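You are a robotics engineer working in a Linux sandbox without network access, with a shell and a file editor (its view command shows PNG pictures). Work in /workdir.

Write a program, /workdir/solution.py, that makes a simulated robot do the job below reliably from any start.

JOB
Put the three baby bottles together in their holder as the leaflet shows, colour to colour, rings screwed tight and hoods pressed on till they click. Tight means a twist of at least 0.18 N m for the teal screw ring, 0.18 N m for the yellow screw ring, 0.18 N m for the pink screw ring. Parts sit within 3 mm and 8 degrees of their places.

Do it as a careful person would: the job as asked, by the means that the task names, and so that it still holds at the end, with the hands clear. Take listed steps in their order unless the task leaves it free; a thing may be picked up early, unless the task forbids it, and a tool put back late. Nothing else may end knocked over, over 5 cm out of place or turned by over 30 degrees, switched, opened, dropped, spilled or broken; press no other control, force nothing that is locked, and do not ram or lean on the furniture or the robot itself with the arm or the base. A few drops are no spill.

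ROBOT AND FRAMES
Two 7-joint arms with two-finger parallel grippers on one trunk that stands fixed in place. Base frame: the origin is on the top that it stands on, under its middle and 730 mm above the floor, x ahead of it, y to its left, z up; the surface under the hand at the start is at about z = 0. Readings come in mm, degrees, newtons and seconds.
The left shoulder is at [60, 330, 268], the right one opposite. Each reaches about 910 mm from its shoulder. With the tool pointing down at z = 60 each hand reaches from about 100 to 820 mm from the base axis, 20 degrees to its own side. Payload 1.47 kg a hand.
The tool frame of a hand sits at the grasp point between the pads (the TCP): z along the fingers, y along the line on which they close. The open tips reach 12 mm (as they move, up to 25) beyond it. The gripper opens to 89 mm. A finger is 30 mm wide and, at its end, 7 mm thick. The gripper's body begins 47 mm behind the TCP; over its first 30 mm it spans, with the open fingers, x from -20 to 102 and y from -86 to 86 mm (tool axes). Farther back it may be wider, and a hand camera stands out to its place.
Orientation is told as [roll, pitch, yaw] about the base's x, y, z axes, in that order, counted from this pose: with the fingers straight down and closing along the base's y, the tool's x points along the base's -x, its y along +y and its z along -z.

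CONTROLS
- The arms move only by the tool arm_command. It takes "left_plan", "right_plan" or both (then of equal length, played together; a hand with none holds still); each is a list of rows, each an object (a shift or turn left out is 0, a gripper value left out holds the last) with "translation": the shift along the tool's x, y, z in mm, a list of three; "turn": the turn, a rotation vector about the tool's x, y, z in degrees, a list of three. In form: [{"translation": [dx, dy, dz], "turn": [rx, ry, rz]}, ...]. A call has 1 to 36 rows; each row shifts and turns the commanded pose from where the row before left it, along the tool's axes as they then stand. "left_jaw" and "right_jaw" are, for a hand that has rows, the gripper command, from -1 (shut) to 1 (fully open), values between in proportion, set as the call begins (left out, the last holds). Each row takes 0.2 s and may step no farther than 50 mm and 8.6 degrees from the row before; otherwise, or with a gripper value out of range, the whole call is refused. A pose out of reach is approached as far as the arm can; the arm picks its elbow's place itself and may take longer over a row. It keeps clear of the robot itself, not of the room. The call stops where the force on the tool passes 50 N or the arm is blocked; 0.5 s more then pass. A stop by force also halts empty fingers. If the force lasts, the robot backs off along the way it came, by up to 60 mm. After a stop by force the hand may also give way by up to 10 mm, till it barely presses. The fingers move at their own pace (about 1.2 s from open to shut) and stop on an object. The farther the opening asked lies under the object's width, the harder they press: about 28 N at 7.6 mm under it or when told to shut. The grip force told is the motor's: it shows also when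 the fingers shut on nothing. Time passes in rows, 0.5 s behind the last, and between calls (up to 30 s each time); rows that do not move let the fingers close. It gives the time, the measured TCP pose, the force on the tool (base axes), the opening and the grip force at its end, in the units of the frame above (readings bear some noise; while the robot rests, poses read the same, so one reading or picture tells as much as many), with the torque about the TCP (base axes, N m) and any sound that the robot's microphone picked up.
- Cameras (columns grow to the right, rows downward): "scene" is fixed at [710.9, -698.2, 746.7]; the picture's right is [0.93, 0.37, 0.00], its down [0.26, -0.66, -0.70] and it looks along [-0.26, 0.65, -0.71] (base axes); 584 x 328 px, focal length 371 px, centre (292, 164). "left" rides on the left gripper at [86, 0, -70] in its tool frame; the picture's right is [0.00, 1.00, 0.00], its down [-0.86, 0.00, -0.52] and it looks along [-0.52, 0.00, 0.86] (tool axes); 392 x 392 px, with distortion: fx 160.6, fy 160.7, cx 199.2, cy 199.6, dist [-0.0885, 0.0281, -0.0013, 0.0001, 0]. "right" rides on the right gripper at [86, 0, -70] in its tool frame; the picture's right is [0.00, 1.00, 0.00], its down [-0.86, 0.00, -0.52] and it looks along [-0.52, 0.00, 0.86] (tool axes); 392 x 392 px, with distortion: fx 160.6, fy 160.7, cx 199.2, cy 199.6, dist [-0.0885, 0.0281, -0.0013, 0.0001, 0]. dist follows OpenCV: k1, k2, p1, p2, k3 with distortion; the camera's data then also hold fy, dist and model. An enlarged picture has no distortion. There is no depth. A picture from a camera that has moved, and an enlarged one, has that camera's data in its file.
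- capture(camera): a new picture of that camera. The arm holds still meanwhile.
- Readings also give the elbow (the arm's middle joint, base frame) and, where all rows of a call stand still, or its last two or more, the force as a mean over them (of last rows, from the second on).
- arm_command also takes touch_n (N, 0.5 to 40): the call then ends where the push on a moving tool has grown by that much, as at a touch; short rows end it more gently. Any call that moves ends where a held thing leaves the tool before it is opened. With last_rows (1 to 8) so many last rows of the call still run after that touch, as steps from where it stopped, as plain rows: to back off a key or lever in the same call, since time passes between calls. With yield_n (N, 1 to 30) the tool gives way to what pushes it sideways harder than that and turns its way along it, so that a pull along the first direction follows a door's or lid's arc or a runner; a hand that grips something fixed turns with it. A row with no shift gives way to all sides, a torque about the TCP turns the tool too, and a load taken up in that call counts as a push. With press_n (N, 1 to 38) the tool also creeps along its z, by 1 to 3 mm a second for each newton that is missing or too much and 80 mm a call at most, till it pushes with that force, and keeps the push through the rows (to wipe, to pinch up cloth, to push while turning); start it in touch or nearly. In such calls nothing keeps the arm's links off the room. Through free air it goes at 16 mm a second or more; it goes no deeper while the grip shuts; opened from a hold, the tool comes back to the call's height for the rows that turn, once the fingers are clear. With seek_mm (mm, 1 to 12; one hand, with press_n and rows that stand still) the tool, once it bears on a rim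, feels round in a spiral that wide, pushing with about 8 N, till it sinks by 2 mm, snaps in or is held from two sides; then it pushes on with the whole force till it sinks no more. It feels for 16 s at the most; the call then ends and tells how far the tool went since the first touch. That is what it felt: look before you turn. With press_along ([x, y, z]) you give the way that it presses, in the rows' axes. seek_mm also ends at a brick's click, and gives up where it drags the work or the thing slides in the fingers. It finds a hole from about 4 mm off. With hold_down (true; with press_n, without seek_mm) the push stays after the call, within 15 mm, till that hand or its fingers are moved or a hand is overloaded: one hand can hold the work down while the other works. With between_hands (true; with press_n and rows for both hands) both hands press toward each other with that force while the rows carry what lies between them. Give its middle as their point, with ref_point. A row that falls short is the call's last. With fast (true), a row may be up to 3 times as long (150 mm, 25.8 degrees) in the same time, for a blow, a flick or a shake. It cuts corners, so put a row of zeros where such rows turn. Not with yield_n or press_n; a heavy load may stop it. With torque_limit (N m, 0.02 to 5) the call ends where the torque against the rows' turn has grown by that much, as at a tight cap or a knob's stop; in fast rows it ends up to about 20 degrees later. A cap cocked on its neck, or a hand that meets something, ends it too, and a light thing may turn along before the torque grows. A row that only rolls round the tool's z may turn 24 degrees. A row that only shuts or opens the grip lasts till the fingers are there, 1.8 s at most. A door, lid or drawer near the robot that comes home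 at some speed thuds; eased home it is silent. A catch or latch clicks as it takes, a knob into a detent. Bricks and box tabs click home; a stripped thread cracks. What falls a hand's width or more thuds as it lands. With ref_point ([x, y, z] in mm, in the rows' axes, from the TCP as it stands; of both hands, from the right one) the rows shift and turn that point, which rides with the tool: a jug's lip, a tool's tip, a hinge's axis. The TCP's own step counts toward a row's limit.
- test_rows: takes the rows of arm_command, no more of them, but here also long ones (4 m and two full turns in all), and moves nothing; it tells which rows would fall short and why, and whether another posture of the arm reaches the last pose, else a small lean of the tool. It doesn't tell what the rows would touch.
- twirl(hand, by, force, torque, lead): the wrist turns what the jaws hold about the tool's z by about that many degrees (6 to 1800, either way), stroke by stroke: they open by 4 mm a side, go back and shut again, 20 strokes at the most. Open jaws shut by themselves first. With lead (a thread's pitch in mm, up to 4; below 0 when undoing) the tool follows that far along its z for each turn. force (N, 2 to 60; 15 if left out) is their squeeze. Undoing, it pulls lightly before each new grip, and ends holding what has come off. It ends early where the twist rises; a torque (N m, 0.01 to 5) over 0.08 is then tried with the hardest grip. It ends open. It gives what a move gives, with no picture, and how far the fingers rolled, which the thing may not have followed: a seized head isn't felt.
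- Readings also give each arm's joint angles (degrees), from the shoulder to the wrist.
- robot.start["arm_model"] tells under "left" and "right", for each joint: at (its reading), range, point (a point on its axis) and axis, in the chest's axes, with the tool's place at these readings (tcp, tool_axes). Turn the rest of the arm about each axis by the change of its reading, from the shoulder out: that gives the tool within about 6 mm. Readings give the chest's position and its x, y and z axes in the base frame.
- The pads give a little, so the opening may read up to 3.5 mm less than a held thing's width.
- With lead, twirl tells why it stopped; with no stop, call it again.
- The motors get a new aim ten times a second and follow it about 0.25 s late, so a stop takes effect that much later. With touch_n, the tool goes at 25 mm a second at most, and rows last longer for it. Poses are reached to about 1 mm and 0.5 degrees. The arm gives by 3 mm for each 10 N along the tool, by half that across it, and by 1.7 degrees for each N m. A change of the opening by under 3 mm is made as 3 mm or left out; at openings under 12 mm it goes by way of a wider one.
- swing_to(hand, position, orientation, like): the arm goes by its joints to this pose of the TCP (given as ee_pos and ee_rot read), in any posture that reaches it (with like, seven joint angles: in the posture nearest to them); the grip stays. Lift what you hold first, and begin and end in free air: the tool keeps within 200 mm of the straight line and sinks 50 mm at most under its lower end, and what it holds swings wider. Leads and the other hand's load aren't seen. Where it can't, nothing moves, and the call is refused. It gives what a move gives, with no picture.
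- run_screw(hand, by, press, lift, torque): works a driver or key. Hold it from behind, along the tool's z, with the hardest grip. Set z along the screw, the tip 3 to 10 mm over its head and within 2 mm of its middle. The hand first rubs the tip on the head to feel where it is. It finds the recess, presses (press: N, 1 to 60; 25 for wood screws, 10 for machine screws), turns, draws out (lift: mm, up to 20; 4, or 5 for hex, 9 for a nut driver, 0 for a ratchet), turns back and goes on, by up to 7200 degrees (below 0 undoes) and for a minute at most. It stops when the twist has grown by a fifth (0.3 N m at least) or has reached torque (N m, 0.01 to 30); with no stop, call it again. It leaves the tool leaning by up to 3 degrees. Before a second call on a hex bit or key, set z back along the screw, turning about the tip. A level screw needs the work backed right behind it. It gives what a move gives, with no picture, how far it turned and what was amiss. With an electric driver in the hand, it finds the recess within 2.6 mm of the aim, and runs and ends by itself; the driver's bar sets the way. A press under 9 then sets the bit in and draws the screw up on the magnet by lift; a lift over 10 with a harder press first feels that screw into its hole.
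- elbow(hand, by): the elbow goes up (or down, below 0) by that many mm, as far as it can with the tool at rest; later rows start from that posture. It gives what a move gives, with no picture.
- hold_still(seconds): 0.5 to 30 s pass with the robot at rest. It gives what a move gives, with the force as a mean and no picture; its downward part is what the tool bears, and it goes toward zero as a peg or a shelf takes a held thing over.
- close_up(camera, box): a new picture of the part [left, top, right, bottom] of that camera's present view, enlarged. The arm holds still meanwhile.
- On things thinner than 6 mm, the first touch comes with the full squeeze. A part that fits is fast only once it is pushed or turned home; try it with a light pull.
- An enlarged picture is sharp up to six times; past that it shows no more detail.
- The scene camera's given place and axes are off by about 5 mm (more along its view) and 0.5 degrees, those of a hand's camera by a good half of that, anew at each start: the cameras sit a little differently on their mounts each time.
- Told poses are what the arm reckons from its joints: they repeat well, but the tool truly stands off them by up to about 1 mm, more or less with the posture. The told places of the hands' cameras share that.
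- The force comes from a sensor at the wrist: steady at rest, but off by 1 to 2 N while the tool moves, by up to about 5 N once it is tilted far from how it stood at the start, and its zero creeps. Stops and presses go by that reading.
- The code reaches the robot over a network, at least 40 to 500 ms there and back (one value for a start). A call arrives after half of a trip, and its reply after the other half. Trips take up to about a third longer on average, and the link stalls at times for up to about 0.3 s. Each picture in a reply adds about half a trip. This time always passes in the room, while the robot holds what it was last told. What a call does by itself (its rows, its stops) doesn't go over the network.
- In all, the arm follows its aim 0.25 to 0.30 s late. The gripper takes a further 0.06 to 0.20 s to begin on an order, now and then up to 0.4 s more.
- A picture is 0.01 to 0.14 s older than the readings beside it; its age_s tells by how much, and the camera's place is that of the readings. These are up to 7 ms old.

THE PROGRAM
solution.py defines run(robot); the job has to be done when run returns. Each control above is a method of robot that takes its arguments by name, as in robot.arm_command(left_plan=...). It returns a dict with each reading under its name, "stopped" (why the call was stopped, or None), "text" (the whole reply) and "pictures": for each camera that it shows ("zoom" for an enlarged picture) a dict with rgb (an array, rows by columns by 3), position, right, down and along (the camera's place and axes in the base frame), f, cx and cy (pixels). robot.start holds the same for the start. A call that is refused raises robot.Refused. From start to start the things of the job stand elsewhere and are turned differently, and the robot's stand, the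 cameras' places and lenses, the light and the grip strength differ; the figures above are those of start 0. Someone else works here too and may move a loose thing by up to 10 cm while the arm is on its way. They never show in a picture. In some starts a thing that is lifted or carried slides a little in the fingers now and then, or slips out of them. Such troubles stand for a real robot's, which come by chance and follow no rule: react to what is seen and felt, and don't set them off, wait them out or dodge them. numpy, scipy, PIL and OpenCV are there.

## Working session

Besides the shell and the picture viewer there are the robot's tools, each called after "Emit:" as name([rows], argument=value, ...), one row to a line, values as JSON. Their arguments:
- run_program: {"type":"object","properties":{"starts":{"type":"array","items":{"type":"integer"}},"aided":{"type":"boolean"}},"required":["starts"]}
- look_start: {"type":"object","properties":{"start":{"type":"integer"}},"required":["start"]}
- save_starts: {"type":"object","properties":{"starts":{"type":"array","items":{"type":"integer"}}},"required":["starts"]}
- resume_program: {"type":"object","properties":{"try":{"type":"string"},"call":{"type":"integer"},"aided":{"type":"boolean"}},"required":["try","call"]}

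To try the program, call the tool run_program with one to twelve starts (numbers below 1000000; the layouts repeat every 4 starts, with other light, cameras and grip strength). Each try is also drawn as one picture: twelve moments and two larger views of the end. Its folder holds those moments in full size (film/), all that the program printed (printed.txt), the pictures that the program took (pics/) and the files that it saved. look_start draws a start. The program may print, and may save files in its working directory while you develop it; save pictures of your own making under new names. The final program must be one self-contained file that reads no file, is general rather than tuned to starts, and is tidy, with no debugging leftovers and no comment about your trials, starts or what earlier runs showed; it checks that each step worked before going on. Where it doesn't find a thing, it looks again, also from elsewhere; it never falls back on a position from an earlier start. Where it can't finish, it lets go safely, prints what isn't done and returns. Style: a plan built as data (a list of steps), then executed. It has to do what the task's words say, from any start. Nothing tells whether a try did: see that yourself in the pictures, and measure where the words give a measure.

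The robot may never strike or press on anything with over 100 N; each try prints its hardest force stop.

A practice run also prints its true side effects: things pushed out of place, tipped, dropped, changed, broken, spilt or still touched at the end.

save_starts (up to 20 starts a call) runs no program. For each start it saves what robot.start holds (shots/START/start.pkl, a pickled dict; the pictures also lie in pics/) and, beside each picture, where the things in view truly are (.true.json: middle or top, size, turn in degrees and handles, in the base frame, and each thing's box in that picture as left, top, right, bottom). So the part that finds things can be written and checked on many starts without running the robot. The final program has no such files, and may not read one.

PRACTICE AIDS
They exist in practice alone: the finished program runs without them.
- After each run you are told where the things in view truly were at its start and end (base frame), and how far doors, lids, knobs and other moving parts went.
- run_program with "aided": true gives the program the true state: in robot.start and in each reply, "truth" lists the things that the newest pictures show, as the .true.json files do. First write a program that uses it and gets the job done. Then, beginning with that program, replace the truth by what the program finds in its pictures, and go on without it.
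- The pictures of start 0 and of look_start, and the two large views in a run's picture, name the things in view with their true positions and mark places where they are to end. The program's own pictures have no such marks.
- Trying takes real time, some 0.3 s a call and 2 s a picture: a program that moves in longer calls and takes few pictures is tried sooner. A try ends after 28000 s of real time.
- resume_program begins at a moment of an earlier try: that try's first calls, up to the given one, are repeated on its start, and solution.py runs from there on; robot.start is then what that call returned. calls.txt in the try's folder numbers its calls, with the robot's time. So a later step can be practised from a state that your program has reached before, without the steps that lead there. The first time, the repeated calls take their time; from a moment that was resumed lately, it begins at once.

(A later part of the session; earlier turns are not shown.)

```bash
cd /workdir; ls; ls src; wc -l src/*.py; cat bd.sh; cat src/a_base.py
```

```text
__pycache__
acc.py
acc2.py
acc3.py
accs.py
bd.sh
bt.sh
build.sh
calib.pkl
col.py
dm.py
e1.py
e10.py
e11.py
e12.py
e13.py
e2.py
e3.py
e4.py
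e5.py
e6.py
e7.py
e8.py
e9.py
fit1.py
fit2.py
hm.py
kin.py
kin2.py
lg.sh
lib.py
mk.sh
mock.py
mocks.sh
montage.py
ov.py
pics
rect.py
runs
scn.py
shots
show.py
solution.py
src
start0
t1.py
t2.py
t3.py
t4.py
t5.py
t6.py
t7.py
t8.py
vis.py
a_base.py
b_arm.py
c_motion.py
d_eyes.py
d_find.py
d_view.py
e_steps.py
x_truth.py
y_log.py
z_exp.py
   168 src/a_base.py
   219 src/b_arm.py
   307 src/c_motion.py
   295 src/d_eyes.py
   276 src/d_find.py
   286 src/d_view.py
   442 src/e_steps.py
    94 src/x_truth.py
    84 src/y_log.py
    17 src/z_exp.py
  2188 total
#!/bin/bash
./build.sh a_base.py b_arm.py c_motion.py d_view.py d_find.py d_eyes.py e_steps.py "$@"
"""Puts three vented baby bottles together in their holder.

Lengths are in mm and angles in degrees, in the robot's base frame unless said otherwise.
A pose is a pair (position, axes), with the tool's x, y and z as the columns of axes.
"""
from collections import Counter, namedtuple
from copy import copy
from dataclasses import dataclass, field, replace
from functools import cache, cached_property
from itertools import combinations

import cv2
import numpy as np
from scipy.optimize import least_squares, linear_sum_assignment
from scipy.spatial.transform import Rotation

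HANDS = ("left", "right")
COLOURS = ("teal", "yellow", "pink")
UP = np.array([0.0, 0.0, 1.0])

BOARD_SIZE, BOARD_TOP = np.array([335.0, 920.0]), 9.0
HOLDER_TOP = 43.0
HOLE_SPACING = 86.0
LEAFLET_SIZE, LEAFLET_LEAN = np.array([414.0, 305.0]), 28.5
PITCH = 3.0
TWIST_ASKED = 0.18
TWIST_AIMED = 0.27

# radius, height: the part's bulk.  onto: what it is set on.  seat: height of its foot when it is set there.
# entry: how far above that it meets the opening or rim that guides it.  drop: from how far it may be let go.
# grip: height of the grasp point over its foot.  girth: its width there.  wide, shut: jaw openings round it and on it.
Kind = namedtuple("Kind", "radius height onto seat entry drop grip girth wide shut", defaults=[None] * 6)
KINDS = {
    "hole": Kind(44.0, 0.0, None, HOLDER_TOP),
    "bottle": Kind(26.0, 96.0, "hole", 15.0, 28.0, 3.0, 76.0, 52.0, 70, 43),
    "vent": Kind(20.3, 67.0, "bottle", 50.2, 10.0, 8.0, 84.0, 39.8, 56, 31),
    "nipple": Kind(20.3, 39.0, "vent", 114.5, 4.0, 5.5, 30.0, 30.8, 50, 22),
    "ring": Kind(26.3, 21.0, "nipple", 105.2, 10.0, 2.5, 37.0, 46.5, 64, 37),
    "hood": Kind(27.0, 48.0, "ring", 113.2, 9.0, 2.5, 47.0, 53.5, 70, 42),
}
RING_HOME = 99.7        # height of a ring's foot at the end of its thread


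class Trouble(Exception):
    """Something did not go as planned."""


# How far a part has come: a hood is fast once it has clicked, a ring once it is tight.
LOOSE, SET, RUN_DOWN, FAST = range(4)


@dataclass(eq=False)
class Part:
    """A round thing: foot is the middle of its underside, axis points from there to its top."""
    kind: str
    colour: str
    foot: np.ndarray
    axis: np.ndarray = field(default_factory=UP.copy)
    stage: int = LOOSE
    held: bool = False
    lost: bool = False
    squeeze: np.ndarray = field(default_factory=np.eye(3).copy)

    def __str__(self):
        return f"{self.kind} for the {self.colour} bottle" if self.kind in ("vent", "nipple") else f"{self.colour} {self.kind}"

    @property
    def hue(self):
        """The thin yellow rim of a hole may look as pale as wood."""
        if (self.kind, self.colour) == ("hole", "yellow"):
            return "warm"
        return {"vent": "blue", "nipple": "tan"}.get(self.kind, self.colour)

    @property
    def middle(self):
        return self.foot + self.axis * KINDS[self.kind].height / 2

    @property
    def upright(self):
        return slant(self.axis) < 45

    @property
    def frame(self):
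        across = unit(np.cross(self.axis, [0.31, 0.95, 0.02]))
        return self.squeeze @ np.stack([across, np.cross(self.axis, across), self.axis], 1)

    @property
    def bounds(self):
        """Points round the part's foot and top."""
        rim = level(np.arange(0.0, 360.0, 30.0)) * KINDS[self.kind].radius
        return self.to_base(np.vstack([rim, rim + UP * KINDS[self.kind].height]))

    def turned(self, turn):
        """The part, turned about its middle."""
        return replace(self, foot=self.middle + turn @ (self.foot - self.middle), axis=turn @ self.axis)

    def to_base(self, points):
        return self.foot + points @ self.frame.T

    def to_own(self, points):
        return (points - self.foot) @ np.linalg.inv(self.frame).T


# ---------------------------------------------------------------- geometry

def unit(v):
    v = np.asarray(v, float)
    return v / np.maximum(np.linalg.norm(v, axis=-1, keepdims=True), 1e-9)


def wrap(angle):
    return (angle + 180.0) % 360.0 - 180.0


def ramp(x, zero, one):
    return np.clip((x - zero) / (one - zero), 0.0, 1.0)


def lattice(*ranges):
    """All combinations of the values, one to a row."""
    return np.stack(np.meshgrid(*ranges, indexing="ij"), -1).reshape(-1, len(ranges)).astype(float)


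def azimuth(v):
    return np.degrees(np.arctan2(v[..., 1], v[..., 0]))


def level(heading):
    """The level direction with this azimuth."""
    a = np.radians(heading)
    return np.stack([np.cos(a), np.sin(a), 0.0 * a], -1)


def spin(axis, angle):
    return Rotation.from_rotvec(np.multiply.outer(angle, unit(axis)), degrees=True).as_matrix()


def slant(axis):
    """Angle between a direction and the vertical."""
    return float(np.degrees(np.arccos(np.clip(axis[2], -1.0, 1.0))))


def inside(corners, point):
    """How far a point lies inside an outline; below zero it is outside."""
    return cv2.pointPolygonTest(corners, (float(point[0]), float(point[1])), True)


def pointing_down(heading=0.0, lean=0.0):
    """Tool axes with the camera towards heading; a lean swings the wrist over to that side."""
    return spin(UP, heading) @ np.diag([1.0, -1.0, -1.0]) @ spin([0, 1, 0], -lean)


def axes_of(rpy):
    return Rotation.from_euler("xyz", rpy, degrees=True).as_matrix() @ pointing_down(180.0)


def rpy_of(axes):
    return Rotation.from_matrix(axes @ pointing_down(180.0).T).as_euler("xyz", degrees=True)


def leaflet_frame(place):
    """Middle of the leaflet and its axes (across, up the sheet, out of it).

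    Its place is the middle of its lower edge (x, y) and the heading that it faces.
    """
    heading, lean = place[..., 2], np.radians(LEAFLET_LEAN)
    across, rise = level(heading + 90.0), UP * np.cos(lean) - level(heading) * np.sin(lean)
    return place * [1, 1, 0] + 2 * UP + rise * LEAFLET_SIZE[1] / 2, np.stack([across, rise, np.cross(across, rise)], -1)
```

```bash
cd /workdir; cat src/b_arm.py
```

```text
# ---------------------------------------------------------------- the robot's body

# Rows of balls that fill the links of an arm that points straight up:
# link, first and last middle (ahead, inward, up from the shoulder), radius, count.
LINK_BALLS = [
    (0, (0, 0, -225), (0, 0, -60), 50, 5),
    (1, (0, -2, 0), (0, 45, 0), 49, 2),
    (2, (-19, 92, -19), (-19, 92, 122), 29, 6),
    (2, (19, 92, -19), (19, 92, 122), 29, 6),
    (2, (0, 72, 0), (0, 72, 104), 48, 4),
    (2, (0, 40, 104), (0, 0, 104), 47, 2),
    (2, (0, 0, 140), (0, 0, 200), 44, 3),
    (3, (5, 0, 230), (52, 0, 293), 47, 3),
    (4, (52, -35, 293), (52, -68, 293), 46, 2),
    (4, (25, -68, 320), (-25, -55, 365), 45, 3),
    (4, (-25, 0, 360), (-25, 0, 460), 45, 4),
    (5, (-25, 0, 490), (-25, -52, 555), 42, 3),
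    (5, (-25, -56, 585), (-25, -52, 635), 41, 2),
    (6, (-25, -15, 635), (-25, 22, 635), 43, 2),
    (6, (-52, 14, 628), (-101, 0, 618), 44, 3),
    (6, (-70, 6, 655), (-70, 6, 655), 44, 1),
    (6, (-101, 0, 650), (-101, 0, 720), 43, 3),
]
MAST_BALLS = np.array([(-25, 0, 20, 55)] + [(-25, 0, z, 42) for z in range(70, 800, 45)], float)
FINGER_BALLS, JAW_BALLS = 12, 20


def hand_balls(opening):
    """Balls (x, y, z, radius) that fill a hand, in its tool frame; the fingers come first, then the rest of the jaws."""
    half = opening / 2
    balls = [(x, side * (half + 6), z, 8) for side in (1, -1) for x in (-8, 8) for z in (15, 3, -9)]
    for side in (1, -1):
        balls += [(0, side * (half + 9), -24, 13), (0, side * (half + 24), -38, 13),
                  (0, side * (half + 39), -32 - 0.4 * opening, 11), (0, side * 54, -72, 12)]
    balls += [(0, side * y, z, r) for y, z, r in ((26, -70, 26), (26, -100, 30), (13, -130, 35))
              for side in (-1, 0, 1)]
    balls += [(-44, 0, -92, 21), (-44, 0, -109, 21), (92, 0, -82, 21), (70, 0, -100, 10), (50, 0, -113, 10)]
    return np.array(balls, float)


def gap_between(a, b):
    """Least gap between two sets of balls (..., count, 4); leading dimensions broadcast."""
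    squares = (a[..., :3] ** 2).sum(-1)[..., None] + (b[..., :3] ** 2).sum(-1)[..., None, :]
    squares -= 2 * a[..., :3] @ np.swapaxes(b[..., :3], -1, -2)
    return (np.sqrt(np.maximum(squares, 0)) - a[..., 3, None] - b[..., None, :, 3]).min((-1, -2))


class Arm:
    """Kinematics and bulk of one arm; every method takes many postures at once."""

    def __init__(self, start, hand):
        model = start["arm_model"][hand]
        origin, chest = np.array(start["chest position"]), np.array(start["chest axes"]).T
        self.mirror = -1 if hand == "left" else 1
        self.limits = np.array(model["range"]) + [6, -6]
        self.points = np.array(model["point"]) @ chest.T + origin
        self.axes = unit(np.array(model["axis"]) @ chest.T)
        turns, shifts = (each[0] for each in self.frames(-np.array([model["at"]])))
        self.points = np.einsum("kij,kj->ki", turns[:7], self.points) + shifts[:7]
        self.axes = np.einsum("kij,kj->ki", turns[:7], self.axes)
        self.tcp = turns[7] @ (chest @ model["tcp"] + origin) + shifts[7]
        self.tool = turns[7] @ chest @ np.array(model["tool_axes"]).T
        self.shoulder = self.points[1]
        rows = [(link, *(self.shoulder + chest @ (middle * [1, self.mirror, 1])), radius)
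                for link, first, last, radius, count in LINK_BALLS for middle in np.linspace(first, last, count)]
        self.link_of, self.link_balls = np.array(rows)[:, 0].astype(int), np.array(rows)[:, 1:]

    def frames(self, postures):
        turns, shifts = [np.tile(np.eye(3), (len(postures), 1, 1))], [np.zeros((len(postures), 3))]
        for point, axis, angles in zip(self.points, self.axes, postures.T):
            turn = spin(axis, angles)
            shifts.append(shifts[-1] + np.einsum("nij,nj->ni", turns[-1], point - turn @ point))
            turns.append(turns[-1] @ turn)
        return np.stack(turns, 1), np.stack(shifts, 1)

    def pose(self, posture):
        turns, shifts = self.frames(posture[None])
        return turns[0, 7] @ self.tcp + shifts[0, 7], turns[0, 7] @ self.tool

    def roll_sense(self, posture):
        """The sign of a roll about the tool's z that brings the last joint towards its middle."""
        return -np.copysign(1.0, posture[6] * (self.axes[6] @ self.tool[:, 2]))

    def solve(self, position, axes, postures, keep_first=False, rounds=25):
        """Moves the postures the least way to the poses; also tells which of them got there."""
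        postures = np.array(postures, float)
        for _ in range(rounds):
            turns, shifts = self.frames(postures)
            tcp = turns[:, 7] @ self.tcp + shifts[:, 7]
            twist = Rotation.from_matrix(axes @ np.swapaxes(turns[:, 7] @ self.tool, 1, 2)).as_rotvec()
            error = np.concatenate([(position - tcp) / 300, twist], 1)
            joint_axes = np.einsum("nkij,kj->nki", turns[:, :7], self.axes)
            joint_points = np.einsum("nkij,kj->nki", turns[:, :7], self.points) + shifts[:, :7]
            effect = np.concatenate([np.cross(joint_axes, tcp[:, None] - joint_points) / 300, joint_axes], 2)
            effect[:, 0] *= not keep_first
            step = effect @ np.linalg.solve(np.swapaxes(effect, 1, 2) @ effect + 1e-3 * np.eye(6), error[..., None])
            step = step[..., 0] / np.maximum(1, np.abs(step).max(1) / 0.4)
            postures = np.clip(postures + np.degrees(step), *self.limits.T)
        return postures, np.linalg.norm(error, axis=1) < 0.002

    def reach(self, positions, axes):
        """Elbow-up postures for the poses, with the first joint set in steps; and the pose of each."""
        firsts = np.arange(-100.0, 121.0, 10.0)
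        index = np.repeat(np.arange(len(positions)), len(firsts))
        positions, axes, firsts = positions[index], axes[index], np.resize(firsts, len(index))
        bearing = azimuth(positions - 200 * axes[:, :, 2] - self.shoulder)
        seeds = np.tile([0.0, 15.0, 0.0, 100.0, 0.0, 70.0, 0.0], (len(index), 1))
        seeds[:, 0], seeds[:, 2] = firsts, self.mirror * bearing - firsts
        seeds[:, 6] = -self.mirror * wrap(azimuth(axes[:, :, 1]) + 90 - bearing)
        near = np.abs(seeds[:, 2]) < 75
        if not near.any():
            return seeds[near], index[near]
        postures, reached = self.solve(positions[near], axes[near], seeds[near], keep_first=True)
        reached &= (np.abs(postures[:, 2]) < 80) & (postures[:, 3] > 35) & (postures[:, 5] > 12)
        return postures[reached], index[near][reached]

    def balls(self, postures, hand):
        """Balls of the links and of the hand (given in the tool frame), in these postures."""
        turns, shifts = self.frames(postures)
        links = np.einsum("nkij,kj->nki", turns[:, self.link_of], self.link_balls[:, :3]) + shifts[:, self.link_of]
        held = np.einsum("nij,kj->nki", turns[:, 7], hand[:, :3] @ self.tool.T + self.tcp) + shifts[:, 7:]
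        return tuple(np.concatenate([middles, np.broadcast_to(radii[:, None], (*middles.shape[:2], 1))], 2)
                     for middles, radii in ((links, self.link_balls[:, 3]), (held, hand[:, 3])))


class Bench:
    """What is known to stand on the table; doubt is how far off the leaflet may still be."""

    def __init__(self):
        self.parts = [Part(kind, colour, UP * (HOLDER_TOP if kind == "hole" else BOARD_TOP),
                           stage=SET if kind == "hole" else LOOSE, lost=True) for kind in KINDS for colour in COLOURS]
        self.holes = self.parts[:len(COLOURS)]
        self.stands = []
        self.board = self.leaflet = None
        self.doubt = 0.0

    def find(self, kind, colour):
        return next(part for part in self.parts if (part.kind, part.colour) == (kind, colour))

    def base_of(self, part):
        return self.find(KINDS[part.kind].onto, part.colour)

    def stack(self, colour):
        """The hole of a colour and what has been set in it, from below."""
        return [part for part in self.parts if part.colour == colour and part.stage > LOOSE]

    def loose(self):
        return [part for part in self.parts if part.stage == LOOSE and not part.lost and not part.held]

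    def at(self, spot):
        """The parts that stand over one another at a spot."""
        return [part for part in self.parts if np.linalg.norm((part.middle - spot)[:2]) < 15]

    @property
    def holder(self):
        return np.mean([hole.foot for hole in self.holes], 0)

    @property
    def row(self):
        """Direction of the row of holes."""
        return unit(max((a.foot - b.foot for a, b in combinations(self.holes, 2)), key=np.linalg.norm))

    def carried(self, part, moves):
        """How a part in the holder shifts if that is moved by (x, y, turn)."""
        arm = part.foot - self.holder
        return moves * [1, 1, 0] + spin(UP, moves[..., 2]) @ arm - arm

    def move_holder(self, move):
        for part, shift in [(part, self.carried(part, move)) for part in self.parts if part.stage > LOOSE]:
            part.foot = part.foot + shift

    def floors(self, spot):
        """Heights at which a thing may rest at a spot."""
        edge, hole = inside(self.board, spot), min(np.linalg.norm((hole.foot - spot)[:2]) for hole in self.holes)
        return [height for height, possible in ((BOARD_TOP, edge > -15), (0.0, edge < 15), (HOLDER_TOP, hole < 55)) if possible]

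    def free_spots(self, near, count=8):
        """Spots on the board with room round them, some way apart, those near a point first."""
        spots = lattice(*(np.arange(low, high, 20.0) for low, high in zip(self.board.min(0), self.board.max(0))), [BOARD_TOP])
        columns, found = self.columns(), []
        room = (np.linalg.norm(spots[:, None, :2] - columns[:, :2], axis=2) - columns[:, 2]).min(1)
        room = np.minimum(room, [1.4 * inside(self.board, spot) for spot in spots])
        merits = np.minimum(room, 110) - 0.06 * np.linalg.norm(spots - near, axis=1)
        for index in np.argsort(-merits):
            if room[index] > 50 and all(np.linalg.norm(spots[index] - spot) > 70 for spot in found):
                found.append(spots[index])
        return found[:count]

    def columns(self, ignore=()):
        """Upright cylinders (x, y, radius, top) that cover the things."""
        rows = [(x, y, 11.0, 55.0) for x, y in self.stands]
        for part in self.parts:
            if not (part.held or part.lost or part in ignore):
                kind, rise = KINDS[part.kind], abs(part.axis[2])
                spread = np.sqrt(max(0.0, 1 - rise ** 2))
                rows.append((*part.middle[:2], kind.radius + spread * kind.height / 2,
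                             part.middle[2] + rise * kind.height / 2 + spread * kind.radius))
        return np.array(rows or [(0.0, 0.0, 0.0, 0.0)])

    def top_near(self, a, b, within, ignore=()):
        """Height of the tallest thing that stands near the line from a to b."""
        columns = self.columns(ignore)
        along, offsets = (b - a)[:2], columns[:, :2] - a[:2]
        share = np.clip(offsets @ along / max(along @ along, 1.0), 0, 1)
        near = np.linalg.norm(offsets - share[:, None] * along, axis=1) < within + columns[:, 2]
        return columns[near, 3].max(initial=BOARD_TOP)

    def gap_to_things(self, balls, ignore=()):
        columns = self.columns(ignore)
        beside = np.hypot(balls[..., 0, None] - columns[:, 0], balls[..., 1, None] - columns[:, 1]) - columns[:, 2]
        above = balls[..., 2, None] - columns[:, 3]
        return (np.hypot(np.maximum(beside, 0), np.maximum(above, 0)) - balls[..., 3, None]).min((-1, -2))

    def gap_to_leaflet(self, balls):
        middle, axes = leaflet_frame(self.leaflet)
        beyond = np.abs((balls[..., :3] - middle) @ axes) - [*LEAFLET_SIZE / 2, 2.0]
        return (np.linalg.norm(np.maximum(beyond, 0), axis=-1) - balls[..., 3]).min(-1) - self.doubt
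```

```bash
cd /workdir; cat src/c_motion.py
```

```text
# ---------------------------------------------------------------- moving

# A way to do something with a hand: the poses that it passes and its posture at each.
Way = namedtuple("Way", "hand poses postures merit")
# A part in the jaws, with its foot and axis in the tool frame.
Hold = namedtuple("Hold", "part foot axis")

ENOUGH_ROOM = 22.0
LEAFLET_MARGIN = 17.0


def hold_of(part, pose):
    """How a part lies in jaws that shut on it in this pose; they centre it between them."""
    position, axes = pose
    return Hold(part, (part.foot - position) @ axes * [1, 0, 1], unit(part.axis @ axes * [1, 0, 1]))


class Hands:
    """Commands the arms, and keeps them clear of the things, the leaflet and each other."""

    def __init__(self, robot, bench):
        self.robot, self.bench, self.reading = robot, bench, robot.start
        self.arms = {hand: Arm(robot.start, hand) for hand in HANDS}
        self.aim = {hand: self.pose(hand) for hand in HANDS}
        self.holds = dict.fromkeys(HANDS)
        self.sounds = []

    def pose(self, hand):
        return np.array(self.reading[f"{hand}_ee_pos"], float), axes_of(self.reading[f"{hand}_ee_rot"])

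    def posture(self, hand):
        return np.array(self.reading[f"{hand}_joint angles"], float)

    def opening(self, hand):
        return self.reading[f"{hand}_grip_width"]

    def force(self, hand):
        return np.array(self.reading[f"{hand}_wrist_force"], float)

    def moment(self, hand):
        return np.array(self.reading[f"{hand}_moment"], float)

    def held(self, hand):
        """The part that a hand holds, brought up to date with the hand's pose."""
        (position, axes), hold = self.pose(hand), self.holds[hand]
        squeeze = min(1.0, self.opening(hand) / KINDS[hold.part.kind].girth)
        hold.part.foot, hold.part.axis = position + axes @ hold.foot, axes @ hold.axis
        hold.part.squeeze = np.eye(3) + np.outer(axes[:, 1], axes[:, 1]) * (squeeze - 1)
        return hold.part

    @staticmethod
    def other(hand):
        return HANDS[1 - HANDS.index(hand)]

    # Commands.

    def take_reading(self, reply):
        self.reading = reply
        if reply.get("heard"):
            self.sounds.append(str(reply["heard"]))
        return reply["stopped"]

    def move(self, hand, poses, opening=None, touch=None, step=45.0, turn=8.0, rest=0):
        """Straight through the poses; None in place of a pose waits for a row. Tells whether it touched."""
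        rows, (position, axes) = [], self.aim[hand]
        for pose in list(poses) + [None] * rest:
            target, target_axes = pose or (position, axes)
            twist = Rotation.from_matrix(axes.T @ target_axes).as_rotvec(degrees=True)
            most = turn if np.hypot(*twist[:2]) < 0.02 else 8.0
            count = int(max(1, np.ceil(np.linalg.norm(target - position) / step),
                            np.ceil(np.linalg.norm(twist) / most - 1e-6)))
            shift, twist = (target - position) / count, twist / count
            for _ in range(count):
                row = {"translation": (axes.T @ shift).tolist(), "turn": twist.tolist()}
                position, axes = position + shift, axes @ Rotation.from_rotvec(twist, degrees=True).as_matrix()
                rows.append((row, (position, axes)))
        options = {} if touch is None else {"touch_n": touch}
        if opening is not None:
            options[f"{hand}_jaw"] = float(np.clip(opening / 44.5 - 1, -1, 1))
        for first in range(0, len(rows), 36):
            batch = rows[first:first + 36]
            stopped = self.take_reading(self.robot.arm_command(**{f"{hand}_plan": [row for row, _ in batch]}, **options))
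            if stopped or "out of reach" in self.reading["text"]:
                self.aim[hand] = self.pose(hand)
                if stopped and "as much as was asked" in stopped:
                    return True
                raise Trouble(f"the {hand} hand stopped: {stopped or 'out of reach'}")
            self.aim[hand] = batch[-1][1]
        return False

    def feel_in(self, hand):
        """Feels round under a light push until the held part sinks into what it bears on."""
        down = -UP @ self.aim[hand][1]
        self.take_reading(self.robot.arm_command(**{f"{hand}_plan": [{"translation": [0, 0, 0]}]},
                                                 press_n=8, seek_mm=3, press_along=down.tolist()))
        self.aim[hand] = self.pose(hand)

    def grip(self, hand, opening):
        self.move(hand, [None], opening)

    def take(self, hand, part):
        self.holds[hand], part.held = hold_of(part, self.pose(hand)), True

    def disown(self, hand):
        """Notes that a hand holds its part no more."""
        part = self.held(hand)
        self.holds[hand], part.held, part.squeeze = None, False, np.eye(3)

    def shifted(self, hand, shift):
        position, axes = self.aim[hand]
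        return position + shift, axes

    def settle(self, hand, pose, within, tries=3):
        """Corrects the level position of a free hand until it reads within that distance of the pose."""
        for _ in range(tries):
            error = (pose[0] - self.pose(hand)[0]) * [1, 1, 0]
            if np.linalg.norm(error) < within:
                break
            self.move(hand, [self.shifted(hand, error if np.linalg.norm(error) > 1.2 else 0.7 * error)])

    def rise(self, hand, height, opening=None):
        """Straight up, unless the hand is that high already."""
        if height > self.aim[hand][0][2] + 1:
            self.move(hand, [self.shifted(hand, UP * (height - self.aim[hand][0][2]))], opening)

    def swing(self, hand, posture, pose=None):
        position, axes = pose or self.arms[hand].pose(posture)
        try:
            stopped = self.take_reading(self.robot.swing_to(
                hand=hand, position=position.tolist(), orientation=rpy_of(axes).tolist(), like=posture.tolist()))
        except self.robot.Refused as refusal:
            raise Trouble(f"the {hand} arm found no way: {refusal}") from None
        self.aim[hand] = self.pose(hand) if stopped else (position, axes)
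        if stopped:
            raise Trouble(f"the {hand} hand stopped: {stopped}")

    # Room.

    def bulk(self, hand, opening=None, hold=None):
        """Balls of a hand and of what it holds, in its tool frame."""
        hold = hold or self.holds[hand]
        balls = hand_balls(self.opening(hand) if opening is None else opening)
        if hold is None:
            return balls
        kind = KINDS[hold.part.kind]
        around = np.cross(hold.axis, unit(np.cross(hold.axis, [0.3, 1.0, 0.0])))
        rim = spin(hold.axis, np.arange(0, 360, 60)) @ around * (kind.radius - 9)
        middles = [hold.foot + hold.axis * h + rim for h in np.linspace(8, kind.height - 8, int(kind.height // 20) + 1)]
        return np.vstack([balls, np.pad(np.vstack(middles), ((0, 0), (0, 1)), constant_values=10.0)])

    def body(self, hand, postures=None, bulk=None):
        postures = self.posture(hand)[None] if postures is None else postures
        return np.concatenate(self.arms[hand].balls(postures, self.bulk(hand) if bulk is None else bulk), 1)

    def room(self, hand, postures, bulk, ignore=(), others=None, spare=0.0):
        """For each posture, by how much its tightest gap passes the margin for such a gap."""
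        arm = self.arms[hand]
        links, held = arm.balls(postures, bulk)
        moving = np.concatenate([links[:, arm.link_of > 0], held], 1)
        outer = np.concatenate([links[:, arm.link_of > 4], held], 1)
        solid = np.concatenate([links[:, arm.link_of > 2], held[:, FINGER_BALLS:len(hand_balls(0))]], 1)
        others = self.body(self.other(hand))[0] if others is None else others
        return np.min([
            self.bench.gap_to_things(outer, ignore) - 3 - spare,
            self.bench.gap_to_leaflet(moving) - LEAFLET_MARGIN,
            (solid[..., 2] - solid[..., 3]).min(1) - BOARD_TOP - 6,
            (held[..., 2] - held[..., 3]).min(1) - (BOARD_TOP + spare if spare else -ENOUGH_ROOM),
            gap_between(moving, MAST_BALLS) - 10,
            gap_between(moving, others) - 15,
            gap_between(outer, links[:, arm.link_of < 3]) - 20,
        ], 0)

    def swing_room(self, hand, postures):
        """Gap between shoulder and leaflet, if a swing ends with the first joint somewhat off the one asked."""
        arm, gaps = self.arms[hand], []
        off = np.outer(4 + 26 / (1 + np.abs(postures[:, 1]) / 1.5), [1, 0, -1, 0, 0, 0, 0])
        for share in (-1, -0.5, 0.5, 1):
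            links, _ = arm.balls(postures + share * off, np.zeros((1, 4)))
            gaps.append(self.bench.gap_to_leaflet(links[:, (arm.link_of == 1) | (arm.link_of == 2)]))
        return np.min(gaps, 0) - 7

    def pedestal(self, hand):
        arm = self.arms[hand]
        return arm.link_balls[arm.link_of == 0]

    def ways(self, hand, choices, bulk, ignore=(), origin=None, bonus=None):
        """Ranks the choices, each a list of poses to pass in straight moves, with all their postures.

        Of the other arm only the base counts here, because the rest of it can be moved away.
        """
        arm = self.arms[hand]
        positions = np.array([[pose[0] for pose in poses] for poses in choices])
        axes = np.array([[pose[1] for pose in poses] for poses in choices])
        postures, index = arm.reach(positions[:, 0], axes[:, 0])
        chain, room = [], self.swing_room(hand, postures) if len(index) else np.zeros(0)
        for k in range(positions.shape[1]):
            if k and len(index):
                postures, reached = arm.solve(positions[index, k], axes[index, k], postures, rounds=10)
                room[~reached | (postures[:, 3] < 30)] = -np.inf
            if len(index):
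                room = np.minimum(room, self.room(hand, postures, bulk, ignore, self.pedestal(self.other(hand))))
            chain = [each[room > 0] for each in chain + [postures]]
            postures, index, room = chain[-1], index[room > 0], room[room > 0]
        chain = np.stack(chain, 1)
        origin = self.posture(hand) if origin is None else origin
        merit = (np.minimum(room, ENOUGH_ROOM) + 0.05 * np.minimum(room, 60)
                 - 0.03 * np.abs(chain[:, 0] - origin).max(1) - 0.04 * np.abs(chain[:, :, 2]).max(1)
                 - 0.3 * np.maximum(np.abs(chain[:, :, 6]).max(1) - 130, 0)
                 - 0.3 * np.maximum(50 - chain[:, :, 3].min(1), 0))
        if bonus is not None:
            merit += np.asarray(bonus)[index]
        return [Way(hand, choices[index[i]], chain[i], merit[i]) for i in np.argsort(-merit)]

    # Routes.

    @staticmethod
    def between(a, b):
        return np.linspace(a, b, int(np.abs(b - a).max() / 2.5) + 2)

    def route(self, hand, goal, others=None):
        """Postures to swing through, the last being the goal; None if there is no free route."""
        arm, start, bulk = self.arms[hand], self.posture(hand), self.bulk(hand)
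        ends = self.room(hand, np.array([start, goal]), bulk, others=others, spare=10.0)
        least = min(4.0, ends.min() - 3.0)

        def free(a, b):
            return self.room(hand, self.between(a, b), bulk, others=others, spare=10.0).min() > least

        def raised(posture, height):
            position, axes = arm.pose(posture)
            if position[2] > height - 10:
                return posture
            higher, reached = arm.solve(np.r_[position[:2], height], axes, posture[None], keep_first=True)
            return higher[0] if reached[0] and self.swing_room(hand, higher)[0] > 0 else posture

        if free(start, goal):
            return [goal]
        for height in (170, 220, 280, 350, 430):
            first, last = raised(start, height), raised(goal, height)
            for stops in ([first], [last], [first, last]):
                path = [start] + [stop for stop in stops if stop is not start and stop is not goal] + [goal]
                if len(path) > 2 and all(free(a, b) for a, b in zip(path, path[1:])):
                    return path[1:]
        random = np.random.default_rng(0)
        for height in (280, 430):
            first, last = raised(start, height), raised(goal, height)
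            scatter = random.normal(size=(300, 7)) * [35, 25, 35, 25, 15, 20, 50]
            detours = np.clip((first + last) / 2 + scatter, *arm.limits.T)
            detours = detours[(self.room(hand, detours, bulk, others=others, spare=10.0) > 10)
                              & (self.swing_room(hand, detours) > 10)]
            lengths = np.linalg.norm(detours - first, axis=1) + np.linalg.norm(detours - last, axis=1)
            for detour in detours[np.argsort(lengths)[:50]]:
                path = [start, detour, goal]
                if not free(start, detour):
                    path.insert(1, first)
                if not free(detour, goal):
                    path.insert(-1, last)
                if all(free(a, b) for a, b in zip(path, path[1:])):
                    return path[1:]
        return None

    def follow(self, hand, route, pose=None):
        for posture in route[:-1]:
            self.swing(hand, posture)
        self.swing(hand, route[-1], pose)

    def go(self, hand, posture, pose=None):
        """Goes to a posture while the other arm stays where it is."""
        route = self.route(hand, posture)
        if route is None:
            raise Trouble(f"the {hand} arm has no free way")
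        self.follow(hand, route, pose)

    def stand_aside(self, hand, swept):
        """Takes an arm away from the balls that the other arm is about to sweep, if it is near them."""
        if gap_between(self.body(hand)[0, len(self.pedestal(hand)):], swept) > 45:
            return
        rests = np.array([(first, lean, bearing - first, bend, 0, 180 - bend - lean, self.posture(hand)[6])
                          for first in range(-120, 100, 15) for bearing in range(-100, 31, 20)
                          for lean, bend in ((12, 85), (-20, 110)) if abs(bearing - first) < 130], float)
        rests[:, 6] = np.clip(rests[:, 6], -100, 100)
        bodies = self.body(hand, rests)[:, len(self.pedestal(hand)):]
        away = np.array([gap_between(body, swept) for body in bodies])
        room = np.minimum(self.room(hand, rests, self.bulk(hand), spare=10.0), self.swing_room(hand, rests))
        merit = (np.minimum(away, 45) + 0.2 * np.minimum(away, 200) + np.minimum(room, ENOUGH_ROOM)
                 - 0.1 * np.abs(rests - self.posture(hand)).max(1) - 0.06 * np.abs(rests[:, 2]))
        for i in np.argsort(-merit)[:12]:
            route = self.route(hand, rests[i]) if room[i] > 0 and away[i] > 15 else None
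            if route:
                return self.follow(hand, route)
        raise Trouble(f"the {hand} arm has no place to stand aside")

    def begin(self, ways, bulk=None):
        """Goes to the first pose of the best of the ways that can be got to; gives that way."""
        for way in ways[:8]:
            hand, other = way.hand, self.other(way.hand)
            route = self.route(hand, way.postures[0], self.pedestal(other))
            if route is None:
                continue
            path = [self.posture(hand), *route, *way.postures[1:]]
            passed = np.vstack([self.between(a, b)[::-4] for a, b in zip(path, path[1:])])
            self.stand_aside(other, self.body(hand, passed, bulk).reshape(-1, 4))
            self.follow(hand, route, way.poses[0])
            return way
        raise Trouble("no free way was found")
```

```bash
cd /workdir; cat src/d_view.py
```

```text
# ---------------------------------------------------------------- what things look like

# Half sections of the round things, from the underside round the outside to the top and down
# inside: radius, height, the hue of the face that follows, and whether the corner shows as a line.
SECTIONS = {
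    "hole": [(44, -34, None, None), (44, 0, "white", None), (32.6, 0, "own", True), (27, 0, "other", True),
             (27, -28, "other", False), (0, -28, None, None), (0, -34, None, None)],
    "bottle": [(0, 0, "white", False), (24, 0, "white", False), (25.8, 3.7, "white", False),
               (26.2, 36.3, "own", True), (26.2, 70, "white", True), (25.1, 75.8, "white", False),
               (23.1, 80.8, "white", False), (18.8, 85, "white", False), (20, 87, "white", False),
               (20.1, 95.7, "white", True), (17, 95.7, "white", True), (17, 4, "white", False), (0, 4, None, None)],
    "vent": [(0, 0, "own", False), (4.9, 0, "own", False), (4.9, 52, "own", False), (13, 52, "own", False),
             (16.3, 60, "own", False), (20.2, 60, "own", False), (20.2, 64, "own", True), (9.5, 64, "own", False),
             (9.5, 67, "own", False), (2.8, 67, None, True), (2.8, 60, None, None), (0, 60, None, None)],
    "nipple": [(0, 14, "own", None), (12, 0, "own", False), (20.2, 0, "own", False), (20.3, 3, "own", False),
               (15.4, 3, "own", False), (15.4, 12, "own", False), (12.1, 19.8, "own", False), (6.3, 25, "own", False),
               (5.1, 30, "own", False), (5.7, 35, "own", False), (4, 39, "own", False), (0, 39, None, None)],
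    "ring": [(21, 0, "own", True), (26.2, 0, "own", False), (26.2, 12.3, "own", True), (23.7, 12.3, "own", False),
             (23.8, 20.3, "own", True), (15.8, 21, None, True), (16, 18, None, False), (21, 18, None, None)],
    "hood": [(24.5, 0, "own", True), (26.8, 0, "own", False), (26.7, 8, "own", False), (26.2, 38, "own", False),
             (25.3, 43, "own", False), (23, 46, "own", False), (15, 48, "own", False), (0, 48, None, None),
             (0, 46, "own", None), (24, 42, "own", None)],
}
SECTION_CELL = 0.25

# Points on a thing, in its own frame: its edges with their directions; patches of its faces with
# their hues and their sizes as seen; and points that show just outside its outline.
Sketch = namedtuple("Sketch", "edges tangents patches hues sizes halo")


@cache
def section_mask(kind):
    mask = np.zeros((600, 200), np.uint8)
    corners = np.array([corner[:2] for corner in SECTIONS[kind]], float) + [0, 40]
    cv2.fillPoly(mask, [np.round(corners / SECTION_CELL).astype(np.int32)], 1)
    return cv2.erode(mask, np.ones((3, 3))) > 0


def behind_part(kind, points, eye):
    """Which points (in a part's frame) the part hides from the eye."""
    rays, mask = unit(eye - points), section_mask(kind)
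    nearest = (([0, 0, KINDS[kind].height / 2] - points) * rays).sum(1)
    steps = np.maximum(nearest - 55, 0.8)[:, None] + np.arange(0, 110, 1.3)
    passed = points[:, None] + steps[..., None] * rays[:, None]
    rows = np.clip((passed[..., 2] + 40) / SECTION_CELL + 0.5, 0, 599).astype(int)
    columns = np.clip(np.hypot(passed[..., 0], passed[..., 1]) / SECTION_CELL + 0.5, 0, 199).astype(int)
    return mask[rows, columns].any(1)


def exposed(part, points):
    """The stem of a standing vent is inside its stand or its bottle."""
    return (points[:, 2] > 50) | (part.kind != "vent" or part.held or not part.upright)


def behind_balls(balls, points, eye):
    lengths = np.linalg.norm(points - eye, axis=1)
    offsets = balls[:, :3] - eye
    along = np.clip(unit(points - eye) @ offsets.T, 0, None)
    misses = (offsets ** 2).sum(1) - along ** 2
    return ((misses < balls[:, 3] ** 2) & (along > 0) & (along < lengths[:, None] + 0.5 * balls[:, 3])).any(1)


def sketch_of(kind, eye, spacing):
    """What the eye (in the part's frame) sees of a part that stands alone."""
    section = SECTIONS[kind]
    corners = np.array([corner[:2] for corner in section], float)
    sides = np.roll(corners, -1, 0) - corners
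    normals = unit(sides[:, ::-1] * [1, -1])
    bearing, away = azimuth(eye), max(np.hypot(eye[0], eye[1]), 1e-6)

    def around(flat, angles):
        return flat[..., :1] * level(angles) + flat[..., 1:] * UP

    def facing(k, angles):
        return ((eye - around(corners[k], angles)) * around(normals[k], angles)).sum(-1)

    def circle(radius, step):
        count = int(2 * np.pi * radius / step) + 5
        return bearing + (np.arange(count) + 0.5) * 360 / count

    edges, tangents, outline, patches, hues, sizes = [], [], [], [], [], []
    for k, (radius, _, hue, lined) in enumerate(section):
        angles = circle(radius, spacing)
        before, after = facing(k - 1, angles) > 0, facing(k, angles) > 0
        shown = ((before != after) | (before & (lined is True))) & (radius > 0) & (lined is not None)
        edges.append(around(corners[k], angles[shown]))
        tangents.append(level(angles[shown] + 90))
        outline.append((before != after)[shown])
        if hue is None:
            continue
        length = np.linalg.norm(sides[k])
        grazing = (normals[k] @ (corners[k] - [0, eye[2]])) / (normals[k, 0] * away + 1e-9)
        count = round(length / spacing)
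        for sign in (1, -1) if abs(grazing) < 1 and count else ():
            angle = np.full(count, bearing + sign * np.degrees(np.arccos(grazing)))
            edges.append(around(corners[k] + np.outer((np.arange(count) + 0.5) / count, sides[k]), angle))
            tangents.append(around(sides[k] / length, angle))
            outline.append(np.ones(count, bool))
        count = int(length / 7) + 1
        for share in (np.arange(count) + 0.5) / count:
            middle = corners[k] + share * sides[k]
            angles = circle(middle[0], 8.0)
            size = facing(k, angles) / np.linalg.norm(eye) * length / count * 2 * np.pi * middle[0] / len(angles)
            patches.append(around(middle, angles[size > 3]))
            sizes.append(size[size > 3])
            hues += [hue] * len(sizes[-1])
    edges, tangents, outline, patches, sizes = map(np.concatenate, (edges, tangents, outline, patches, sizes))
    seen, lit = ~behind_part(kind, edges, eye), ~behind_part(kind, patches, eye)
    rim = edges[seen & outline]
    aside = 4 * unit(np.cross(tangents[seen & outline], eye - rim))
    halo = np.vstack([rim + aside, rim - aside])
    halo = halo[~behind_part(kind, halo - 50 * unit(eye - halo), eye)]
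    return Sketch(edges[seen], tangents[seen], patches[lit], np.array(hues)[lit], sizes[lit], halo)


# ---------------------------------------------------------------- cameras

def tint_of(rgb):
    """The colour that white things have in a picture."""
    tint, pixels = np.array([1.06, 1.0, 0.9]), cv2.blur(rgb, (3, 3)).reshape(-1, 3) + 1.0
    for paleness in (0.2, 0.12):
        balanced = pixels / tint
        pale = pixels[(np.ptp(balanced, axis=1) < paleness * balanced.max(1)) & (balanced.min(1) > 110) & (pixels.max(1) < 245)]
        if len(pale) > 500:
            tint = np.median(pale / pale[:, 1:2], 0)
    return tint


class View:
    """A picture with the camera that took it; axes has the camera's right, down and along as columns.

    Balls (of the robot) and others (parts) are what may stand in the way of a thing.
    """

    def __init__(self, picture, tint):
        self.colours = cv2.GaussianBlur((picture["rgb"] / tint).astype(np.float32), (0, 0), 0.8)
        self.position = np.array(picture["position"], float)
        self.axes = Rotation.from_matrix(np.transpose([picture[name] for name in ("right", "down", "along")])).as_matrix()
        self.focal = np.array([picture["f"], picture.get("fy", picture["f"])])
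        self.centre = np.array([picture["cx"], picture["cy"]])
        self.distortion = np.array(picture.get("dist", np.zeros(5)), float)
        self.size = np.array(self.colours.shape[1::-1])
        self.balls, self.others = np.zeros((0, 4)), []

    @cached_property
    def hues(self):
        """For each hue, how surely each pixel has it."""
        angle, saturation, value = cv2.split(cv2.cvtColor(self.colours, cv2.COLOR_RGB2HSV))
        chroma = saturation * value

        def near(middle, half):
            return ramp(np.abs(wrap(angle - middle)), 1.7 * half, half)

        pale = max(70.0, 0.46 * np.percentile(value, 95))
        warm = ramp(saturation, 0.15, 0.3) * ramp(chroma, 12, 26)
        return {"teal": near(176, 16) * ramp(saturation, 0.15, 0.35) * ramp(chroma, 12, 24),
                "pink": near(346, 16) * ramp(saturation, 0.1, 0.25) * ramp(chroma, 14, 28),
                "blue": near(214, 10) * ramp(saturation, 0.25, 0.42) * ramp(chroma, 28, 46),
                "yellow": near(47, 10) * warm * ramp(saturation * angle, 22, 33),
                "tan": near(41, 9) * warm * ramp(saturation, 1.0, 0.8),
                "warm": near(38, 16) * warm,
                "dark": ramp(value, 1.4 * pale, 0.9 * pale) * ramp(chroma, 32, 20),
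                "white": ramp(saturation, 0.28, 0.15) * ramp(value, 0.85 * pale, 1.15 * pale)}

    def corrected(self, error):
        """The same picture, with the camera shifted and turned in its own axes."""
        view = copy(self)
        view.position = self.position + self.axes @ error[:3]
        view.axes = self.axes @ Rotation.from_rotvec(error[3:], degrees=True).as_matrix()
        return view

    def without(self, *parts):
        """The same view, in which these parts hide nothing."""
        view = copy(self)
        view.hues, view.others = self.hues, [other for other in self.others if other not in parts]
        return view

    def project(self, points):
        """Pixel coordinates of points; those far off the camera's axis land outside the picture."""
        local = (points - self.position) @ self.axes
        depth = np.maximum(local[..., 2:], 0.3 * np.hypot(local[..., :1], local[..., 1:2]) + 1e-6)
        flat = local[..., :2] / depth
        if self.distortion.any():
            k1, k2, p1, p2, k3 = self.distortion
            square = (flat ** 2).sum(-1, keepdims=True)
            flat = flat * (1 + square * (k1 + square * (k2 + square * k3)) + 2 * flat @ [[p2], [p1]]) + square * [p2, p1]
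        return self.centre + self.focal * flat

    def scale(self, points):
        """Pixels to a millimetre at these points."""
        return self.focal[0] / np.maximum((points - self.position) @ self.axes[:, 2], 20.0)

    def contains(self, pixels):
        return ((pixels > 1) & (pixels < self.size - 1)).all(-1)

    def shows(self, points):
        """Which points are in the picture, hidden neither by the robot nor by a part."""
        shown = self.contains(self.project(points)) & ~behind_balls(self.balls, points, self.position)
        for other in self.others:
            near = shown & behind_balls(np.r_[other.middle, 56.0][None], points, self.position)
            if near.any():
                shown[near] = ~behind_part(other.kind, other.to_own(points[near]), other.to_own(self.position))
        return shown

    @staticmethod
    def sample(image, pixels):
        flat = (pixels.reshape(-1, pixels.shape[-2], 2) - 0.5).astype(np.float32)
        values = cv2.remap(image, flat, None, cv2.INTER_LINEAR, borderMode=cv2.BORDER_REPLICATE)
        return values.reshape(pixels.shape[:-1] + image.shape[2:])

    def edge_strengths(self, pixels, normals, blur):
        """How plain an edge with these normals shows at each pixel or about blur pixels from it, from 0 to 1."""
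        slopes = np.stack(np.gradient(self.colours, axis=(1, 0)), 2) * 2
        slopes /= np.linalg.norm(self.colours, axis=2)[..., None, None] + 80
        products = (slopes[:, :, [0, 0, 1]] * slopes[:, :, [0, 1, 1]]).sum(3)
        products /= (products[..., 0] + products[..., 2])[..., None] + EDGE_CONTRAST ** 2
        products = self.sample(cv2.GaussianBlur(products, (0, 0), blur), pixels)
        x, y = normals.T
        return products[..., 0] * (x * x - 0.3) + products[..., 1] * 2 * x * y + products[..., 2] * (y * y - 0.3)

    def edges_across(self, pixels, normals, reach):
        """Edges on lines across these pixels: their distances in pixels, and their strengths from 0 to 1."""
        steps = np.arange(-np.ceil(reach) - 2, np.ceil(reach) + 3)
        along = normals[:, None, ::-1] * [1, -1]
        lines = pixels[:, None] + steps[:, None] * normals[:, None]
        colours = sum(self.sample(self.colours, lines + shift * along) for shift in (-1.2, 0, 1.2)) / 3
        slope = np.linalg.norm(colours[:, 2:] - colours[:, :-2], axis=2)
        slope /= np.linalg.norm(colours[:, 1:-1], axis=2) + 80
        before, here, after = slope[:, :-2], slope[:, 1:-1], slope[:, 2:]
        peak = (here > before) & (here >= after)
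        between = np.where(peak, (before - after) / np.minimum(2 * (before - 2 * here + after), -1e-9), 0)
        return steps[2:-2] + between, peak * here ** 2 / (here ** 2 + EDGE_CONTRAST ** 2)


# ---------------------------------------------------------------- fitting models to edges

EDGE_CONTRAST = 0.07

# Edge points and their directions in a body's frame, and a function that gives, for any value
# of the unknowns, the view, and the body's origin and axes.
Outline = namedtuple("Outline", "points tangents placing")


def outline_of(view, part, placing):
    sketch = sketch_of(part.kind, part.to_own(view.position), 2.0)
    shown = view.shows(part.to_base(sketch.edges)) & exposed(part, sketch.edges)
    return Outline(sketch.edges[shown], sketch.tangents[shown], placing)


def align(outlines_at, spread, reaches):
    """Finds the unknowns that lay the outlines on edges of the pictures.

    They start at zero and are believed to lie within spread of it. Each round looks for edges
    within one of the reaches (mm). Also gives the share of the outlines that has found an edge.
    """
    spread, unknowns, support = np.array(spread, float), np.zeros(len(spread)), 0.0
    for reach in reaches:
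        groups = []
        for points, tangents, placing in outlines_at(unknowns):
            def pixels_at(values, shift=0.0):
                view, origin, axes = placing(values)
                return view.project(origin + (points + shift) @ axes.T)
            if len(points):
                view, origin, axes = placing(unknowns)
                pixels, scale = pixels_at(unknowns), view.scale(origin + points @ axes.T)[:, None]
                normals = unit((pixels_at(unknowns, 0.1 * tangents) - pixels)[:, ::-1] * [1, -1])
                effect = np.stack([((pixels_at(unknowns + 0.01 * step) - pixels) * normals).sum(1) * 100
                                   for step in np.eye(len(spread))], 1)
                distances, strengths = view.edges_across(pixels, normals, 1.5 * reach * np.median(scale) + 1)
                groups.append((effect / scale, distances / scale, strengths, 0.7 / scale))
        if not groups:
            return unknowns, 0.0
        change = np.zeros(len(spread))
        for width in reach * np.array([0.6, 0.6, 0.45, 0.45, 0.35, 0.35, 0.25, 0.25, 0.25]):
            matrix, vector, found = np.diag(spread ** -2), -unknowns / spread ** 2, []
            for effect, distances, strengths, finest in groups:
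                widths = np.maximum(width, finest)
                shares = strengths * np.exp(-0.5 * ((distances - (effect @ change)[:, None]) / widths) ** 2)
                total = shares.sum(1)
                weights = total / (total + 0.25) / (widths[:, 0] ** 2 + 1.0)
                matrix += (effect.T * weights) @ effect
                vector += (effect.T * weights) @ ((shares * distances).sum(1) / (total + 1e-9))
                found.append(shares.max(1))
            change = np.linalg.solve(matrix, vector)
        unknowns, support = unknowns + change, np.concatenate(found).mean()
    return unknowns, support
```

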